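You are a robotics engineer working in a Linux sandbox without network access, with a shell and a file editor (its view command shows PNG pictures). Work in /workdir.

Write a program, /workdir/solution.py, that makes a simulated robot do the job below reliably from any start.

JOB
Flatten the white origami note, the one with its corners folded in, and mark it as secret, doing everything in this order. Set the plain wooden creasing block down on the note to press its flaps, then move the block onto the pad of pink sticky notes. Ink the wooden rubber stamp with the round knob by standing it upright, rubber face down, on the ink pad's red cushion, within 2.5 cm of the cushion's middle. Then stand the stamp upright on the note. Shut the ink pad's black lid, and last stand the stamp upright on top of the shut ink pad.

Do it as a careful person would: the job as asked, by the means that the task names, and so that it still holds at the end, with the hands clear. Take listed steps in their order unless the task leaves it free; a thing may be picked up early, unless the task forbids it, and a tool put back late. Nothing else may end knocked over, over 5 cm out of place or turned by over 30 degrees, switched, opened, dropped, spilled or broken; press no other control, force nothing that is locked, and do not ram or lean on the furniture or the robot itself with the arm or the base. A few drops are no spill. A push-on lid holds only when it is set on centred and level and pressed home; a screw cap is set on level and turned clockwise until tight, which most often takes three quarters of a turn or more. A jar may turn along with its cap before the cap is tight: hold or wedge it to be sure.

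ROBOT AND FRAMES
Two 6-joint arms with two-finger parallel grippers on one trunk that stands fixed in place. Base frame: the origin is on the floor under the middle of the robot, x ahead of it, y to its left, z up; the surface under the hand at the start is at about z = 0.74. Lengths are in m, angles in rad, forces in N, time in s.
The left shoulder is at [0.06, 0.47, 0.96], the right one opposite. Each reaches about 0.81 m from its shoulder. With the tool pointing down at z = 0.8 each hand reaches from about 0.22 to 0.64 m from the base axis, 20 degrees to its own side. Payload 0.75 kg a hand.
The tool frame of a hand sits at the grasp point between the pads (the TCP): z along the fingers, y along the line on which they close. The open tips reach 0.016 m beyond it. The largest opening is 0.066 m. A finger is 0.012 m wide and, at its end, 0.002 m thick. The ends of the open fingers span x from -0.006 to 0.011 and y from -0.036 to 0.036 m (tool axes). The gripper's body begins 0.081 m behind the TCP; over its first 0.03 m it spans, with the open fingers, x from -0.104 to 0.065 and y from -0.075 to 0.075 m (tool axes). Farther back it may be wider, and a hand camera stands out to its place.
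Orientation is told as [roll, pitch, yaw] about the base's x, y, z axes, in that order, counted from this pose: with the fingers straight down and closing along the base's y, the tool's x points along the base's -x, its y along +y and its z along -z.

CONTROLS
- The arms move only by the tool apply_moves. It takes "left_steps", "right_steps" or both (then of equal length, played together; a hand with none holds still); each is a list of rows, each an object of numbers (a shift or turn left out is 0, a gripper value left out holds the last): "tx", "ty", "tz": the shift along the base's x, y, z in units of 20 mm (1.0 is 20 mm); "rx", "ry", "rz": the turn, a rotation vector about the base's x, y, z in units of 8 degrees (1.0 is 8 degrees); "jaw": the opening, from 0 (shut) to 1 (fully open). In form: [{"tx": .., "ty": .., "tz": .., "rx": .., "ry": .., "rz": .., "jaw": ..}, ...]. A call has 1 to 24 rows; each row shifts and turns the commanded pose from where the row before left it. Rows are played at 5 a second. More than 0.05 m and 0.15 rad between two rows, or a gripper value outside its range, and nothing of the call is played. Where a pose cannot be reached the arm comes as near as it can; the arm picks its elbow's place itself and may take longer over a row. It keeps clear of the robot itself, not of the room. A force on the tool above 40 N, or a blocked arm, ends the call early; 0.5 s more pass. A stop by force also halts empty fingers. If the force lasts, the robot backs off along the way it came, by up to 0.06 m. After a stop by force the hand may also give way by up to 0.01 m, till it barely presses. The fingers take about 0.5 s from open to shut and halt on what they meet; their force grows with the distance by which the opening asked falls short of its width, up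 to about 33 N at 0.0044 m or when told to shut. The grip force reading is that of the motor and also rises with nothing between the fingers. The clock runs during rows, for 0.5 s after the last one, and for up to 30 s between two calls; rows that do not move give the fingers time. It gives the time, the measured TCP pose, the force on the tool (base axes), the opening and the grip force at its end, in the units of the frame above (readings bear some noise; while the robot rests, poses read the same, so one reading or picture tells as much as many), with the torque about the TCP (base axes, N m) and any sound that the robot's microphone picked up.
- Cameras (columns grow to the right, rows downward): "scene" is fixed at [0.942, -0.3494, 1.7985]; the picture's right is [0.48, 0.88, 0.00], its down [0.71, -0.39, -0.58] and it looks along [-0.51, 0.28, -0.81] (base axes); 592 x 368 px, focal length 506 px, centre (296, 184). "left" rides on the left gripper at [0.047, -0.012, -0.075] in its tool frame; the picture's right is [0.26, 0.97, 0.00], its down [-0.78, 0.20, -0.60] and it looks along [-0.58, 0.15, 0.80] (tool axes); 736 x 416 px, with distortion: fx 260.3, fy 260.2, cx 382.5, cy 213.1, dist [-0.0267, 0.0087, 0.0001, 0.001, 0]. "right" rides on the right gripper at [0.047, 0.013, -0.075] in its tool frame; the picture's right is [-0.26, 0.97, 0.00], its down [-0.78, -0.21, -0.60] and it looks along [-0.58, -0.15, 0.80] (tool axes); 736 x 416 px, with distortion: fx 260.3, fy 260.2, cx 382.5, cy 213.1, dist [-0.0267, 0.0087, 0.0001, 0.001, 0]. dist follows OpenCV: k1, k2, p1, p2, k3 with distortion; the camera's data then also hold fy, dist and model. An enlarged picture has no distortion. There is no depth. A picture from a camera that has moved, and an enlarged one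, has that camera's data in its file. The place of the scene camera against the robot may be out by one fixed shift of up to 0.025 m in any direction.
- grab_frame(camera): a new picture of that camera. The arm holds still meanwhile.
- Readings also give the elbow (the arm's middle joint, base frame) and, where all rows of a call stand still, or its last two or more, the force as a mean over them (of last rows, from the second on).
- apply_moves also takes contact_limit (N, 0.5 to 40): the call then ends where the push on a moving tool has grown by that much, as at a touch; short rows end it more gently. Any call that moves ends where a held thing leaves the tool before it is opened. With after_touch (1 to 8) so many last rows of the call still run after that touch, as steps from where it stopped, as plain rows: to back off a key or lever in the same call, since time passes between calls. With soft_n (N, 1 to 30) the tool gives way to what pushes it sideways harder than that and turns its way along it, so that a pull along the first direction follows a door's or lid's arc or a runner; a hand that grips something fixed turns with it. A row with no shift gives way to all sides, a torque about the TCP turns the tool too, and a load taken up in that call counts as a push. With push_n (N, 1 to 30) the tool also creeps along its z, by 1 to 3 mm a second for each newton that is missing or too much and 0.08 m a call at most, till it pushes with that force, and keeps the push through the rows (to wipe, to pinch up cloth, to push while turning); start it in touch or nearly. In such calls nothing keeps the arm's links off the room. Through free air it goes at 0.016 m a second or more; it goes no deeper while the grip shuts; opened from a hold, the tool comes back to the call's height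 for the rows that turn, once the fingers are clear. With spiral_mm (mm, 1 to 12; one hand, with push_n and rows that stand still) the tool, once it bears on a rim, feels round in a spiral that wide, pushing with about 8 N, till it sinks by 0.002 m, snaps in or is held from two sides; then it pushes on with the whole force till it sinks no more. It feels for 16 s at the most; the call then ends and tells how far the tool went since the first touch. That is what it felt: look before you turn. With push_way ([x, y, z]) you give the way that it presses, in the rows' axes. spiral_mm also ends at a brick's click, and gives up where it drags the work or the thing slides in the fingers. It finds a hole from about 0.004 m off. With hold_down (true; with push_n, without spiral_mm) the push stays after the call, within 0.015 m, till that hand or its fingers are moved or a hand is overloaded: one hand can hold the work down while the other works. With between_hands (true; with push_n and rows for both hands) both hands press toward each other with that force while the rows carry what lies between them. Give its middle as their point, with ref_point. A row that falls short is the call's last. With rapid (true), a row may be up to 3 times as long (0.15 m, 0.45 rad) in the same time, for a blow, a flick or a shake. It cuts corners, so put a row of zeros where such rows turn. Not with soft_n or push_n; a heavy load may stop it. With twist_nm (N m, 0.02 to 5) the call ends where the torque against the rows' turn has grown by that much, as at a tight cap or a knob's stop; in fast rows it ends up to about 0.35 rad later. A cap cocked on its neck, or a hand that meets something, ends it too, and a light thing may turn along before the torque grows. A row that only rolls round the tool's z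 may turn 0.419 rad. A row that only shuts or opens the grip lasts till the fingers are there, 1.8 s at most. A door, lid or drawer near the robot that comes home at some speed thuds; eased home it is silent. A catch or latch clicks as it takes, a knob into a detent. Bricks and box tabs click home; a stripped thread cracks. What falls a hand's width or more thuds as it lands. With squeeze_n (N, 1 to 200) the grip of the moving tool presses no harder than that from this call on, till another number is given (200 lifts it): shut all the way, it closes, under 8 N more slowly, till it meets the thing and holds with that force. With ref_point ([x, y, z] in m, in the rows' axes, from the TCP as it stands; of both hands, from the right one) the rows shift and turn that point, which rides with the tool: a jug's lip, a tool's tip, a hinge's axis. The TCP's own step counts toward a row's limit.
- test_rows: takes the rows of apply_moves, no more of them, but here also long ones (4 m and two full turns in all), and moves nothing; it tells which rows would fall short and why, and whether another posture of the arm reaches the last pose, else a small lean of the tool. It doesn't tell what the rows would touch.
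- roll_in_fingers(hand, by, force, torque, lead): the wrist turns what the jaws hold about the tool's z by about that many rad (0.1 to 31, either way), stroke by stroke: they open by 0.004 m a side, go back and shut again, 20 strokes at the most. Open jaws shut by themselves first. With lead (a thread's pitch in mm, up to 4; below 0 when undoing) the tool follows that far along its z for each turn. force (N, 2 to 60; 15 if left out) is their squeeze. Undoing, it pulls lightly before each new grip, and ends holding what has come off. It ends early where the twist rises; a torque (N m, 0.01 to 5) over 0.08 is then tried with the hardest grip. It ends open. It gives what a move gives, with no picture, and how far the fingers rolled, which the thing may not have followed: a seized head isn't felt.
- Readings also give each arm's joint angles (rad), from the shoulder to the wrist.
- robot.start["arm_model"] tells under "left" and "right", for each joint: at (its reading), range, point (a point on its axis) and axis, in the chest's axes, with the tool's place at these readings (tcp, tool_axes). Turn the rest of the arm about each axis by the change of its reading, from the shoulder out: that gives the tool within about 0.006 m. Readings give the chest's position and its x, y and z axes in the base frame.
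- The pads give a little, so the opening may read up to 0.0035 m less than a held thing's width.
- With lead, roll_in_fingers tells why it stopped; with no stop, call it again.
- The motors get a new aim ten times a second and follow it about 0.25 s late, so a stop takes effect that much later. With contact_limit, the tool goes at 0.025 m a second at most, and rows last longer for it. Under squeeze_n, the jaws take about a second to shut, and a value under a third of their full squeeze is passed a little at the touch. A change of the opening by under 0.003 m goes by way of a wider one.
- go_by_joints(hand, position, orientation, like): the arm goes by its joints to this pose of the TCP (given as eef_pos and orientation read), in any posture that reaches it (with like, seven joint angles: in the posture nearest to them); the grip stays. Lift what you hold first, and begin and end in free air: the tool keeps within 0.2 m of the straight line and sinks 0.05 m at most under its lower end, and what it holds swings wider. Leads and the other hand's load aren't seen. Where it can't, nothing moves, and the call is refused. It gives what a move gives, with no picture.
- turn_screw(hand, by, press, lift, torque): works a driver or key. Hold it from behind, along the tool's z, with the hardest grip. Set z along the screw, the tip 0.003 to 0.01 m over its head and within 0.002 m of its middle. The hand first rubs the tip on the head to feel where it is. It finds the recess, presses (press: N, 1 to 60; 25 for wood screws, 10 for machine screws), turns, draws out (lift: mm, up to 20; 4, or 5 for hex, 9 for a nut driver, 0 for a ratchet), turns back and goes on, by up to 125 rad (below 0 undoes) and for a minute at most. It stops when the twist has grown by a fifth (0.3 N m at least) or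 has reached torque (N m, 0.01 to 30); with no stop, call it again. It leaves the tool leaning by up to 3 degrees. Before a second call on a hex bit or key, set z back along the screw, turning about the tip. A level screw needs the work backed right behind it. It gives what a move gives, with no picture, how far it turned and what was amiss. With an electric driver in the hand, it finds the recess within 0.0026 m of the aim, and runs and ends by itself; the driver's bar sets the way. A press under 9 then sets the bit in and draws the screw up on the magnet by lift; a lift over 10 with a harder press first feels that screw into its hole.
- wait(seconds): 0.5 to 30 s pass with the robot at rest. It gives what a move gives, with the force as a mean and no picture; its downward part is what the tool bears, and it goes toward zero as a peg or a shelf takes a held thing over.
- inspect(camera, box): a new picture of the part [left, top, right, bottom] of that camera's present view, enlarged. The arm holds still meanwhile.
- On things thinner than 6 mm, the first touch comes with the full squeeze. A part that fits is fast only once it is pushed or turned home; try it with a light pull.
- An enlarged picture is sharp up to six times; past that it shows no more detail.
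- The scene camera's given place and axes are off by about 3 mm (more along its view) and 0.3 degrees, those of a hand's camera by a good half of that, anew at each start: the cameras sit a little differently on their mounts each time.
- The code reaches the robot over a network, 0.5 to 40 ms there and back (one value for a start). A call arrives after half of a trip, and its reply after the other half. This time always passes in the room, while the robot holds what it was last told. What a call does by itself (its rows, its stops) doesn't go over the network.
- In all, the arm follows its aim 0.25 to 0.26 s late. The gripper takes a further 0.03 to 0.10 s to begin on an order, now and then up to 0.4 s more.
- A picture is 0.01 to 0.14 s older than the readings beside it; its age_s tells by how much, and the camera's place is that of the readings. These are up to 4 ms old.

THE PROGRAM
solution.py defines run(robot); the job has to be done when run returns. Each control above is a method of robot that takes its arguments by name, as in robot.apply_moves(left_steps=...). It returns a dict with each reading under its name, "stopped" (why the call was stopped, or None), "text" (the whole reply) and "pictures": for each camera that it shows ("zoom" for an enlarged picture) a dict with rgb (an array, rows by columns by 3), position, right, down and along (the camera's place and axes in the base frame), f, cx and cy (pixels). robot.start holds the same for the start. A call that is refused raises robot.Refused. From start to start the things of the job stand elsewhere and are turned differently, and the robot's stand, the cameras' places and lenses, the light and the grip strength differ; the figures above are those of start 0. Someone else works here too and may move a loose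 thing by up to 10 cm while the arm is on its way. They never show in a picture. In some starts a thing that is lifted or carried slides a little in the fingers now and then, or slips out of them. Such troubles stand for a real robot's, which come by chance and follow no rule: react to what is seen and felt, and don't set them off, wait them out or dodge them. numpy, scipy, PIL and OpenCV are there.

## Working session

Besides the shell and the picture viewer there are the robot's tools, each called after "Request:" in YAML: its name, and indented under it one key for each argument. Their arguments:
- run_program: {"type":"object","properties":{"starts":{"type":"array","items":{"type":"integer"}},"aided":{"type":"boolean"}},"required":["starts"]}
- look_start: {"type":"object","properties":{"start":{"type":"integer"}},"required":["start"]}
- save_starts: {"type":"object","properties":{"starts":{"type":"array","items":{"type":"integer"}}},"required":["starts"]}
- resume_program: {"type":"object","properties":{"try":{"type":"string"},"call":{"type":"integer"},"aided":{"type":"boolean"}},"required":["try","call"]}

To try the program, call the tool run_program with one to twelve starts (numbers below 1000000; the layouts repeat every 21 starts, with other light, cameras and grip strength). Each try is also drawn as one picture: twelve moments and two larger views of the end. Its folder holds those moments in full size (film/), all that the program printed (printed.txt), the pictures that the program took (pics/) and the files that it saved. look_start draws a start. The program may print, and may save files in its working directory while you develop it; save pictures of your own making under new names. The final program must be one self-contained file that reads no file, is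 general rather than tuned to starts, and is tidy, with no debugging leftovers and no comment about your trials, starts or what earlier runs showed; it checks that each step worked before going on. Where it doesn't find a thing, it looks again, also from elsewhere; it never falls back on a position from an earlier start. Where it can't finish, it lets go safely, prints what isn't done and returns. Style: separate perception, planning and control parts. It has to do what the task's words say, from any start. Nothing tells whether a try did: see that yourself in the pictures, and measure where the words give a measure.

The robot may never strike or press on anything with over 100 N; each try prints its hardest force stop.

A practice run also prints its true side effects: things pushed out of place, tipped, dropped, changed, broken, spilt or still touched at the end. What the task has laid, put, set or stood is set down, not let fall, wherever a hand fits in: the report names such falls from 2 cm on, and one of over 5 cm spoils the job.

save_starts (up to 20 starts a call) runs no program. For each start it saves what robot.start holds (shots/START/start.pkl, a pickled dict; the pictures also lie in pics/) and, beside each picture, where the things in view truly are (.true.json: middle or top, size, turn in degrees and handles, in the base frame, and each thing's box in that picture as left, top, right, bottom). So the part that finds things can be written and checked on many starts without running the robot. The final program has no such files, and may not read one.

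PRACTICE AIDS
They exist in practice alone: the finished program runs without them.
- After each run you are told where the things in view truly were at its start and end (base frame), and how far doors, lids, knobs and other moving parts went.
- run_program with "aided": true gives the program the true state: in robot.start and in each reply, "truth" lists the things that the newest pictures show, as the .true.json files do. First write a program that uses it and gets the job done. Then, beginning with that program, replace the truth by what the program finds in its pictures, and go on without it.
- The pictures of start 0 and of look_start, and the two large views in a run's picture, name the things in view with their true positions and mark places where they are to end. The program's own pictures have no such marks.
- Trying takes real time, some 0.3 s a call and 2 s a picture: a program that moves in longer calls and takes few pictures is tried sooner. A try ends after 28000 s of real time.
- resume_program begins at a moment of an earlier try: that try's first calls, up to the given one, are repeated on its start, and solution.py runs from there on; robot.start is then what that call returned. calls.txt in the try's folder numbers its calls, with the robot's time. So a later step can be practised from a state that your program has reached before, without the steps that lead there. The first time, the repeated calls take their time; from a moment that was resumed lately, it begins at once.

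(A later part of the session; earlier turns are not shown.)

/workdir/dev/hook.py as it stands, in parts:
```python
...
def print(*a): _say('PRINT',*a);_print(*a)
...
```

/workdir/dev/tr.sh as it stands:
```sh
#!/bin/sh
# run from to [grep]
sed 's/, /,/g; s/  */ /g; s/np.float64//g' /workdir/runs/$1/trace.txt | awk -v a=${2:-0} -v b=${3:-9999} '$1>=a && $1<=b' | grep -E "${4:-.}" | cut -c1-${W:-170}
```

```bash
cd /workdir && dev/tr.sh 007_start2 0 999 'EXP|jaw r 0 |borne' | cut -d' ' -f5- | head -48| paste - - - - ; T=$(dev/tr.sh 007_start2 0 999 'EXP'|tail -1|awk '{print $1}'); dev/tr.sh 007_start2 $T 999 | head -58
python3 - <<'E'
import pickle
D=pickle.load(open(f'/workdir/runs/007_start2/log.pkl','rb'));last=None
for e in D['log']:
    if e['kind']=='call': ck=e['reply'].get('clock',None) or ck
    if e['kind']=='shot':
        k=e['truth']['creasing block']['centre']
        if k!=last: print(e['id'],ck,k);last=k
E
```

```text
EXP 0 0 2 0	jaw r 0 -> 24.3 32.7 drift [1.0,-0.5,0.0]	EXP knob at [0.5,-0.0,-1.3] op 24.3	borne at [0.6,2.5,-1.5]
EXP 0 3 2 0	jaw r 0 -> 24.2 32.2 drift [-0.4,-0.3,-1.4]	EXP knob at [0.9,-0.2,-3.0] op 24.1	borne at [0.5,1.2,-0.3]
EXP 0 7 2 0	jaw r 0 -> 24.3 32.3 drift [-0.9,-1.0,-1.9]	EXP knob at [5.4,-0.3,-4.0] op 24.3	borne at [0.7,0.4,-0.3]
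EXP 0 -3 2 0	jaw r 0 -> 24.0 32.1 drift [-0.1,-0.1,-0.4]	EXP knob at [-5.5,-0.4,-2.2] op 24.3	borne at [0.9,-1.3,-1.4]
EXP 0 3 12 0	jaw r 0 -> 21.2 32.7 drift [-1.3,-0.8,-2.1]	EXP the rubber stamp is not held properly	borne at [0.8,-0.5,-2.1]
EXP 0 3 -6 0	jaw r 0 -> 27.3 33.2 drift [-0.6,-0.3,-1.4]	EXP knob at [2.1,-0.1,6.5] op 27.3	borne at [-0.0,0.9,-1.4]
EXP 35 0 2 0	jaw r 0 -> 24.0 32.4 drift [-0.8,0.1,0.1]	EXP knob at [2.4,-0.2,-2.0] op 24.3	borne at [0.9,1.3,-0.1]
EXP 35 3 2 0	jaw r 0 -> 24.3 31.1 drift [-0.5,-0.3,-0.4]	EXP knob at [3.3,-0.5,-2.1] op 24.3	borne at [1.6,0.4,-1.8]
EXP 35 7 2 0	jaw r 0 -> 24.0 32.5 drift [0.0,-0.0,-0.0]	EXP knob at [6.1,-0.4,-2.2] op 24.0	borne at [0.9,1.2,-0.7]
EXP 35 3 12 0	jaw r 0 -> 21.5 32.7 drift [-0.6,0.2,-0.2]	EXP the rubber stamp is not held properly	borne at [0.1,-0.4,-1.0]
EXP 35 3 -6 0	jaw r 0 -> 26.4 32.7 drift [0.3,0.2,0.9]	EXP knob at [4.4,-0.3,6.6] op 26.4	borne at [2.6,0.0,-2.4]
EXP 35 -3 12 0	jaw r 0 -> 22.3 32.8 drift [0.0,0.1,0.1]	EXP knob at [-1.0,0.1,-11.9] op 22.3	borne at [2.4,3.0,0.6]
 454.0 c309 p84 mv r by [-0.2,0.3,53.6] miss [1.6,-0.1,-0.4] 0.4 z 97.1 F [0.8,-0.8,-11.2] op 22.3
 454.0 c310 p85 find_in_hand (85,'right') stamp 1.00 (s0.95 f0.76 v0.64) err [4.8,2.7,-2.0] yaw -1 lean 2/1 d [1.5,0.0,0.2] [0.3,-2.1,0.1] 
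 454.0 c310 p85 EXP knob at [-1.0,0.1,-11.9] op 22.3
 455.9 c311 p85 mv r by [-0.6,0.6,-13.0] miss [0.8,-1.4,1.0] 0.5 z 85.1 F [-12.3,-7.9,2.2] op 22.3
 458.3 c312 p85 mv r by [-0.8,1.4,-32.0] miss [-0.3,1.6,1.1] 0.4 z 54.1 F [-5.7,-3.7,5.7] op 22.3
 459.6 c313 p85 mv r by [-0.0,-0.0,-6.0] miss [0.2,0.6,-0.2] 0.2 z 47.9 F [-5.9,-4.2,6.4] op 22.3
 460.9 c314 p85 mv r by [0.0,-0.0,-3.0] miss [0.1,0.0,0.5] 0.0 z 45.5 F [-6.1,-3.7,5.9] op 22.3
 462.2 c315 p85 mv r by [0.0,-0.0,-3.0] miss [1.7,0.2,2.9] 0.4 z 45.4 F [-7.4,-3.6,8.9] op 22.3
 463.7 c316 p85 mv r by [-0.0,-0.0,-3.0] miss [0.9,1.0,2.4] 0.4 z 44.8 F [-10.7,-7.0,14.1] op 22.3
 464.4 c317 p85 borne at [2.4,3.0,0.6]
 466.4 c318 p85 jaw r 0.056 -> 56.3 0.1 drift [-0.7,0.5,-0.2]
 468.5 c319 p85 mv r by [0.0,-0.0,75.5] miss [-2.7,-2.6,-2.1] 0.6 z 117.9 F [-1.3,-1.3,-10.4] op 56.3
 469.6 c320 p85 jaw r 0.066 -> 66.0 0.0 drift [0.6,0.2,2.2]
 469.6 c321 p86 track (86,'right') stamp 1.01 (s0.96 f0.89 v0.50) err [5.3,2.0,-2.3] yaw 0 lean 0/0 
 469.6 c324 p89 track (89,'sceneZ') block 0.13 (s0.25 f0.23 v0.93) err [-41.7,-17.4,-0.0] yaw -0 lean 0/0 UNSURE
 469.6 c325 p90 search_at (90,'sceneZ') block 1.08 (s0.99 f0.86 v0.99) err [1.4,2.3,-0.0] yaw -1 lean 0/0 
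 474.0 c326 p90 mv r by [-112.2,-193.6,139.9] miss [1.9,0.8,-1.2] 0.1 z 258.8 F [11.3,2.4,-0.4] op 66.0
 477.3 c327 p90 mv l by [202.7,-349.3,-137.0] miss [-2.6,0.2,1.4] 0.1 z 121.4 F [-19.7,9.5,2.7] op 66.0
 477.3 c328 p91 track (91,'left') k pad 0.62 (s0.57 f0.65 v0.72) err [-2.2,5.2,-1.7] yaw -0 lean 0/0 UNSURE
 477.3 c330 p93 track (93,'sceneZ') k pad 0.93 (s0.89 f0.78 v0.54) err [2.3,2.9,0.0] yaw -1 lean 0/0 
 477.3 c330 p93 track (91,'left') k pad 0.61 (s0.55 f0.75 v0.80) err [3.5,-2.5,-4.4] yaw -1 lean 1/0 UNSURE
 479.2 c331 p93 jaw l 0.002 -> 2.0 0.0 drift [1.3,-0.9,0.1]
 480.5 c333 p94 TRUE lid 100.1 [0.532,-0.008,0.746]
 480.5 c333 p94 mv l by [2.6,0.1,-44.6] miss [-0.7,0.3,-0.5] 0.1 z 76.5 F [-17.3,8.9,4.8] op 2.0
 484.2 c335 p95 TRUE lid 12.8 [0.532,-0.009,0.746]
 484.2 c335 p95 mv l by [-34.7,-89.2,-31.8] miss [0.1,-0.4,1.3] 0.3 z 45.9 F [-17.5,13.4,6.0] op 2.0
 485.3 c337 p96 TRUE lid 6.5 [0.532,-0.009,0.746]
 485.3 c337 p96 mv l by [-1.2,-2.5,-4.8] miss [-0.1,-0.4,-0.8] 0.1 z 40.3 F [-14.3,12.5,5.7] op 2.0
 486.2 c339 p97 TRUE lid 2.2 [0.532,-0.009,0.746]
 486.2 c339 p97 mv l by [0.0,-0.0,-6.0] miss [-0.2,0.2,0.9] 0.1 z 35.2 F [-12.4,11.3,5.5] op 2.0
 487.1 c340 p97 EVENT [('heard','thud')] None
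 487.1 c341 p98 TRUE lid -0.0 [0.532,-0.009,0.746]
 487.1 c341 p98 mv l by [0.0,0.0,-3.0] miss [0.4,-0.3,0.5] 0.0 z 32.7 F [-19.1,15.1,7.8] op 2.0
 488.1 c343 p99 TRUE lid -0.0 [0.533,-0.01,0.746]
 488.1 c343 p99 mv l by [0.0,-0.0,-3.0] miss [0.7,-0.8,3.6] 0.3 z 33.3 F [-18.6,15.1,9.1] op 2.0
 489.0 c345 p100 TRUE lid -0.0 [0.534,-0.011,0.746]
 489.0 c345 p100 mv l by [0.0,-0.0,-3.0] miss [1.3,-1.2,2.7] 0.3 z 33.0 F [-17.8,12.9,10.8] op 2.0
 489.7 c347 p101 TRUE lid -0.0 [0.534,-0.011,0.746]
 489.7 c347 p101 borne at [2.1,-2.5,0.9]
 491.4 c348 p101 mv l by [0.0,-0.0,87.0] miss [-3.0,2.2,-4.4] 0.8 z 115.6 F [-2.2,0.4,-9.4] op 2.0
 493.0 c349 p101 jaw l 0.066 -> 66.0 0.1 drift [1.1,-0.6,4.2]
 493.0 c352 p104 STATE ('ink pad','left') True white 10.0 -0.0
 493.0 c352 p104 PRINT Trying again,as the lid is not seen to be shut.
 493.0 c355 p107 track (107,'sceneZ') k pad 0.91 (s0.86 f0.92 v0.49) err [4.9,7.5,0.0] yaw 1 lean 0/0 
 495.2 c356 p107 mv l by [5.8,9.1,0.2] miss [0.8,0.1,-0.7] 0.3 z 119.3 F [18.6,-14.5,-5.3] op 66.0
 495.2 c357 p108 track (108,'left') k pad 0.37 (s0.55 f0.64 v0.31) err [-2.9,8.3,-0.1] yaw -7 lean 0/0 UNSURE
 495.2 c359 p110 track (110,'sceneZ') k pad 1.00 (s0.96 f0.93 v0.42) err [4.6,7.7,0.0] yaw 0 lean 0/0 
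 495.2 c359 p110 track (108,'left') k pad 0.38 (s0.57 f0.65 v0.31) err [-2.4,9.9,-0.1] yaw -10 lean 0/0 UNSURE
 497.0 c360 p110 jaw l 0.002 -> 2.0 0.1 drift [0.3,0.9,-0.5]
 498.3 c362 p111 TRUE lid -0.0 [0.533,-0.01,0.746]
 498.3 c362 p111 mv l by [-1.5,-0.8,-54.9] miss [0.8,0.0,1.8] 0.1 z 65.7 F [0.1,-0.5,4.5] op 2.0
 500.0 c364 p112 TRUE lid -0.0 [0.533,-0.011,0.746]
 500.0 c364 p112 mv l by [-2.9,-5.6,-32.3] miss [-1.7,-0.3,0.3] 0.3 z 33.7 F [-19.3,15.5,8.1] op 2.0
 500.9 c366 p113 TRUE lid -0.0 [0.533,-0.011,0.746]
 500.9 c366 p113 mv l by [1.6,0.1,7.4] miss [-1.2,-0.4,-2.9] 0.2 z 38.2 F [0.9,-0.1,-9.1] op 2.0
 501.9 c368 p114 TRUE lid -0.0 [0.533,-0.011,0.746]
 501.9 c368 p114 mv l by [1.2,0.4,2.9] miss [-0.3,0.1,-0.4] 0.3 z 40.7 F [-0.4,0.3,-8.4] op 2.0
 502.8 c370 p115 TRUE lid -0.0 [0.533,-0.011,0.746]
1 4.9 [0.508, -0.272, 0.752]
21 72.5 [0.561, -0.25, 0.752]
22 72.5 [0.569, -0.246, 0.752]
23 76.5 [0.57, -0.245, 0.752]
```

```bash
cd /workdir; ls; wc -l src/*; cat build.sh; cat src/a_geometry.py
```

```text
build.sh
dev
pics
runs
shots
solution.py
src
start0
  297 src/a_geometry.py
  636 src/b_perception.py
  306 src/c_planning.py
  135 src/d_control.py
  251 src/e_job.py
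 1625 total
#!/bin/sh
cd /workdir
if [ "$1" = final ]; then cat src/*.py > solution.py; else cat src/*.py dev/hook.py $1 > solution.py; fi
python3 -c "import ast;ast.parse(open('solution.py').read())" && wc -l solution.py
"""Press the origami note flat, stamp it and put block and stamp away.

Parts: geometry and shapes, kinematics, perception, planning, control, and the job itself.
Poses are 4 x 4 matrices in the base frame; lengths are in m, angles in rad.
"""
from dataclasses import dataclass, field, replace
from functools import cached_property, lru_cache, partial
from itertools import product

import cv2
import numpy as np
from numpy.linalg import inv, norm
from scipy.optimize import least_squares
from scipy.spatial import ConvexHull
from scipy.spatial.transform import Rotation

BLOCK, STAMP, NOTE, STICKY, PAD = "creasing block", "rubber stamp", "folded note", "sticky notes", "ink pad"
THINGS = (NOTE, PAD, STICKY, STAMP, BLOCK)
DESK_Z = 0.74
WORK_AREA = ((0.17, 0.76), (-0.52, 0.40))
DEG = np.pi / 180
X, Y, Z = 0, 1, 2


class Setback(Exception):
    """A step went wrong in a way that a fresh look and another attempt may mend."""


class Impossible(Exception):
    """The job cannot be finished."""


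# ======================================================================================
# Geometry and shapes
# ======================================================================================

def turn(axis, angle):
    """Pose (or stack of poses) turned about a coordinate axis."""
    angle = np.asarray(angle, float)
    pose = np.broadcast_to(np.eye(4), angle.shape + (4, 4)).copy()
    i, j = (axis + 1) % 3, (axis + 2) % 3
    pose[..., i, i] = pose[..., j, j] = np.cos(angle)
    pose[..., j, i] = np.sin(angle)
    pose[..., i, j] = -np.sin(angle)
    return pose


def shift(x, y, z):
    pose = np.eye(4)
    pose[:3, 3] = x, y, z
    return pose


def twist(step):
    """Pose from three shifts and a rotation vector."""
    pose = shift(*step[:3])
    pose[:3, :3] = cv2.Rodrigues(np.array(step[3:], float))[0]
    return pose


def carry(pose, points):
    """Points given in a pose's frame, in the outer frame."""
    return np.asarray(points) @ pose[:3, :3].T + pose[:3, 3]


def spread_over(poses, points):
    """The points as carried by each of a stack of poses."""
    return points @ np.swapaxes(poses[:, :3, :3], 1, 2) + poses[:, None, :3, 3]


def turn_between(start, end):
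    return Rotation.from_matrix(end[:3, :3] @ start[:3, :3].T).as_rotvec()


def gap(first, second):
    """Level distance between two poses."""
    return norm(first[:2, 3] - second[:2, 3])


def lean(pose):
    """Angle between a pose's z and the vertical."""
    return np.arccos(np.clip(pose[..., 2, 2], -1, 1))


def spun(pose, angle):
    """A pose turned about the vertical through its origin."""
    middle = shift(*pose[:3, 3])
    return middle @ turn(Z, angle) @ inv(middle) @ pose


def ramp(value, zero, one):
    return np.clip((value - zero) / (one - zero), 0, 1)


class Convex:
    """A convex solid, as corners and bounding planes."""

    def __init__(self, corners, planes=None):
        self.corners = np.asarray(corners, float)
        if planes is None:
            planes = np.unique(ConvexHull(self.corners).equations.round(6), axis=0)
        self.planes = planes
        self.middle = (self.corners.min(0) + self.corners.max(0)) / 2
        self.radius = norm(self.corners - self.middle, axis=1).max()

    def moved(self, pose):
        return Convex(carry(pose, self.corners), self.planes @ inv(pose))

    def grown(self, margin):
        solid = Convex(self.corners, self.planes - [0, 0, 0, margin])
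        solid.radius += 2 * margin
        return solid

    def distance(self, points):
        """Lower bound of each point's distance; negative inside."""
        return (points @ self.planes[:, :3].T + self.planes[:, 3]).max(-1)

    def hides(self, eye, points):
        """Whether the solid lies between the eye and each point."""
        at_eye = self.planes[:, :3] @ eye + self.planes[:, 3]
        fall = at_eye - (points @ self.planes[:, :3].T + self.planes[:, 3]) + 1e-12
        crossing = at_eye / fall
        enter = np.where(fall > 0, crossing, 0).max(1)
        leave = np.where(fall < 0, crossing, 1).min(1)
        return np.maximum(enter, 0) < np.minimum(leave, 0.9995)

    def skin(self, spacing):
        """Points spread over the surface, corners included."""
        points = []
        for triangle in self.corners[ConvexHull(self.corners).simplices]:
            n = int(np.ceil(2 * norm(triangle - np.roll(triangle, 1, 0), axis=1).max() / spacing))
            shares = [(i, j, n - i - j) for i in range(n + 1) for j in range(n + 1 - i)]
            points.append(np.array(shares) @ triangle / n)
        points = np.vstack(points)
        _, kept = np.unique(np.round(points / spacing), axis=0, return_index=True)
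        return np.vstack([self.corners, points[kept]])


def box(xs, ys, zs):
    return Convex(list(product(xs, ys, zs)))


def slab(length, width, bottom, top):
    return box((-length / 2, length / 2), (-width / 2, width / 2), (bottom, top))


def lathe(profile, sides=16):
    """Solid of revolution about z from (radius, height) pairs."""
    angles = np.arange(sides) * 2 * np.pi / sides
    return Convex([(r * np.cos(a), r * np.sin(a), z) for r, z in profile for a in angles])


# A shape is a list of (colour, solids) layers, with its origin in the middle of its underside.
KNOB_HEIGHT = 0.0575
STICKY_TOP, CUSHION_TOP, LID_TOP, NOTE_TOP = 0.010, 0.013, 0.016, 0.001
HINGE = shift(0, 0.037, 0.008)
LID_OPEN = 100 * DEG
POT_RADIUS, POT_HEIGHT, PENCIL_HEIGHT = 0.03, 0.095, 0.175

BLOCK_SECTION = ((-0.017, 0), (0.017, 0), (0.017, 0.021), (0.014, 0.024), (-0.0055, 0.024), (-0.008, 0.0215))
KNOB_PROFILE = ((0.007, 0.035), (0.0133, 0.05), (0.0149, 0.055), (0.0149, 0.06), (0.0133, 0.065),
                (0.0095, 0.07), (0.003, 0.074))
NOTE_HALF = ((0.1397, -0.054, 0), (0.1397, 0, 0), (0.1397, -0.001, 0.009), (0.0317, 0.108, 0))
SHAPES = {
    BLOCK: [("wood", [Convex([(x, y, z) for x in (-0.0425, 0.0425) for y, z in BLOCK_SECTION])])],
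    STAMP: [("wood", [slab(0.059, 0.0275, 0.003, 0.016), lathe(((0.009, 0.016), (0.007, 0.035))),
                      lathe(KNOB_PROFILE)])],
    STICKY: [("pink", [slab(0.076, 0.076, 0, STICKY_TOP)])],
}
NOTE_SHEET = Convex([(side * x, y, z) for side in (-1, 1) for x, y, z in NOTE_HALF])
FLAP_TIP = 0.034  # the note's corner flaps cover what lies beyond this x, on the side of positive y
LID = slab(0.112, 0.075, 0.008, LID_TOP)
PLATFORM = box((-0.2, 0.172), (-0.62, 0.62), (0.77, 0.832))


def lid_pose(angle):
    """Where the shut lid's frame goes, in the pad's frame, when the lid is opened by an angle."""
    return HINGE @ turn(X, -angle) @ inv(HINGE)


@lru_cache(maxsize=None)
def pad_shape(lid_angle):
    opened = lid_pose(lid_angle)
    return [("black", [slab(0.11, 0.072, 0, 0.008), LID.moved(opened)]),
            ("red", [slab(0.097, 0.058, 0.009, CUSHION_TOP)]),
            ("red", [slab(0.06, 0.02, LID_TOP + 0.0002, LID_TOP + 0.0004).moved(opened)])]


def solids_of(shape, pose):
    return [solid.moved(pose) for _, solids in shape for solid in solids]


FULL_OPENING = 0.066
TIP_REACH = 0.016
FINGER_SECTIONS = ((TIP_REACH, -0.006, 0.006, 0.003), (-0.045, -0.02, 0.02, 0.036), (-0.081, -0.02, 0.02, 0.034))
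HAND_BODY = [box((-0.03, 0.03), (-0.075, 0.075), (-0.112, -0.081)),
             box((-0.104, -0.03), (-0.024, 0.024), (-0.145, -0.081)),
             box((-0.035, 0.035), (-0.035, 0.035), (-0.22, -0.112))]
HAND_CAMERA = box((0.03, 0.065), (-0.03, 0.03), (-0.105, -0.066))


@lru_cache(maxsize=None)
def fingers(opening_mm):
    """The two fingers in the tool frame."""
    return [Convex([(x, side * (opening_mm / 2000 + y), z) for z, low, high, thickness in FINGER_SECTIONS
                    for x in (low, high) for y in (0, thickness)]) for side in (-1, 1)]


@dataclass
class World:
    """What is known about the desk."""
    poses: dict = field(default_factory=dict)
    lid_angle: float = LID_OPEN
    note_colour: str = "white"
    clutter: list = field(default_factory=list)

    def shape(self, name):
        if name == NOTE:
            return [(self.note_colour, [NOTE_SHEET])]
        return pad_shape(self.lid_angle) if name == PAD else SHAPES[name]

    def solids(self, without=()):
        things = [solid for name, pose in self.poses.items() if name not in without
                  for solid in solids_of(self.shape(name), pose)]
        return things + self.clutter + [PLATFORM]

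    def support(self, point):
        """The thing (None: the desk) that bears what stands over a point, and the height of its top."""
        pad_top = CUSHION_TOP if self.lid_angle > 0 else LID_TOP
        for name, top in ((PAD, pad_top), (STICKY, STICKY_TOP), (NOTE, NOTE_TOP)):
            if name in self.poses:
                x, y, _ = carry(inv(self.poses[name]), point)
                if self.shape(name)[0][1][0].distance(np.array([x, y, 0])) < 1e-5:
                    return name, DESK_Z + top
        return None, DESK_Z


# ======================================================================================
# Kinematics
# ======================================================================================

TOOL_DOWN = np.diag([-1.0, 1.0, -1.0, 1.0])
FLANGE = turn(Y, -np.pi / 2) @ TOOL_DOWN
MOVING_JOINTS = [0, 1, 3, 4, 5, 6]


class Chain:
    """One arm's links. A posture holds waist, shoulder, elbow, forearm roll, wrist bend and wrist roll."""

    def __init__(self, model, chest):
        point, axis, tcp = np.array(model["point"]), np.array(model["axis"]), np.array(model["tcp"])
        upper, fore, hand = point[3] - point[1], point[5] - point[3], tcp - point[5]
        self.shoulder = point[1] + chest
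        self.upper, self.fore, self.hand = norm(upper), norm(fore), norm(hand)
        self.signs = np.sign([axis[0, Z], 1, 1, axis[4] @ fore, 1, axis[6] @ hand])
        self.crank = np.arctan2(upper @ np.cross(axis[1], [0, 0, 1]), upper[Z]) - model["at"][1]
        self.limits = np.sort(np.array(model["range"])[MOVING_JOINTS] * self.signs[:, None], axis=1)

    def posture(self, readings):
        return np.array(readings)[MOVING_JOINTS] * self.signs

    def links(self, posture):
        """Poses of the upper arm (along its z), the forearm (along its x) and the tool."""
        q = np.moveaxis(np.asarray(posture), -1, 0)
        upper = shift(*self.shoulder) @ turn(Z, q[0]) @ turn(Y, q[1] + self.crank)
        fore = upper @ shift(0, 0, self.upper) @ turn(Y, q[2] - self.crank - np.pi / 2)
        wrist = fore @ shift(self.fore, 0, 0) @ turn(X, q[3]) @ turn(Y, q[4]) @ turn(X, q[5])
        return upper, fore, wrist @ shift(self.hand, 0, 0) @ FLANGE

    def tool(self, posture):
        return self.links(posture)[2]

    def wrist(self, tool):
        """The wrist's centre, counted from the shoulder."""
        return tool[..., :3, 3] - self.hand * tool[..., :3, Z] - self.shoulder

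    def solve(self, tool):
        """The posture, elbow up and wrist bent forward, that comes nearest to a tool pose."""
        x, y, z = np.moveaxis(self.wrist(tool), -1, 0)
        span = np.clip(np.sqrt(x * x + y * y + z * z), 0.05, self.upper + self.fore - 0.004)
        at_shoulder = np.arccos((self.upper ** 2 + span ** 2 - self.fore ** 2) / (2 * self.upper * span))
        at_elbow = np.arccos((self.upper ** 2 + self.fore ** 2 - span ** 2) / (2 * self.upper * self.fore))
        waist = np.arctan2(y, x)
        shoulder = np.arctan2(np.hypot(x, y), z) - at_shoulder - self.crank
        elbow = np.pi - at_elbow + self.crank
        rest = turn(Y, np.pi / 2 - shoulder - elbow) @ turn(Z, -waist) @ tool @ FLANGE.T
        return np.stack([waist, shoulder, elbow, np.arctan2(rest[..., 1, 0], -rest[..., 2, 0]),
                         np.arccos(np.clip(rest[..., 0, 0], -1, 1)),
                         np.arctan2(rest[..., 0, 1], rest[..., 0, 2])], axis=-1)

    def solids(self, posture, opening):
        """Fingers, hand and arm links as solids."""
        upper, fore, tool = self.links(posture)
        thick = (-0.035, 0.035)
        return ([solid.moved(tool) for solid in fingers(round(opening * 1000)) + HAND_BODY]
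                + [box(thick, thick, (-0.1, self.upper + 0.03)).moved(upper),
                   box((-0.03, self.fore + 0.02), thick, thick).moved(fore)])
```

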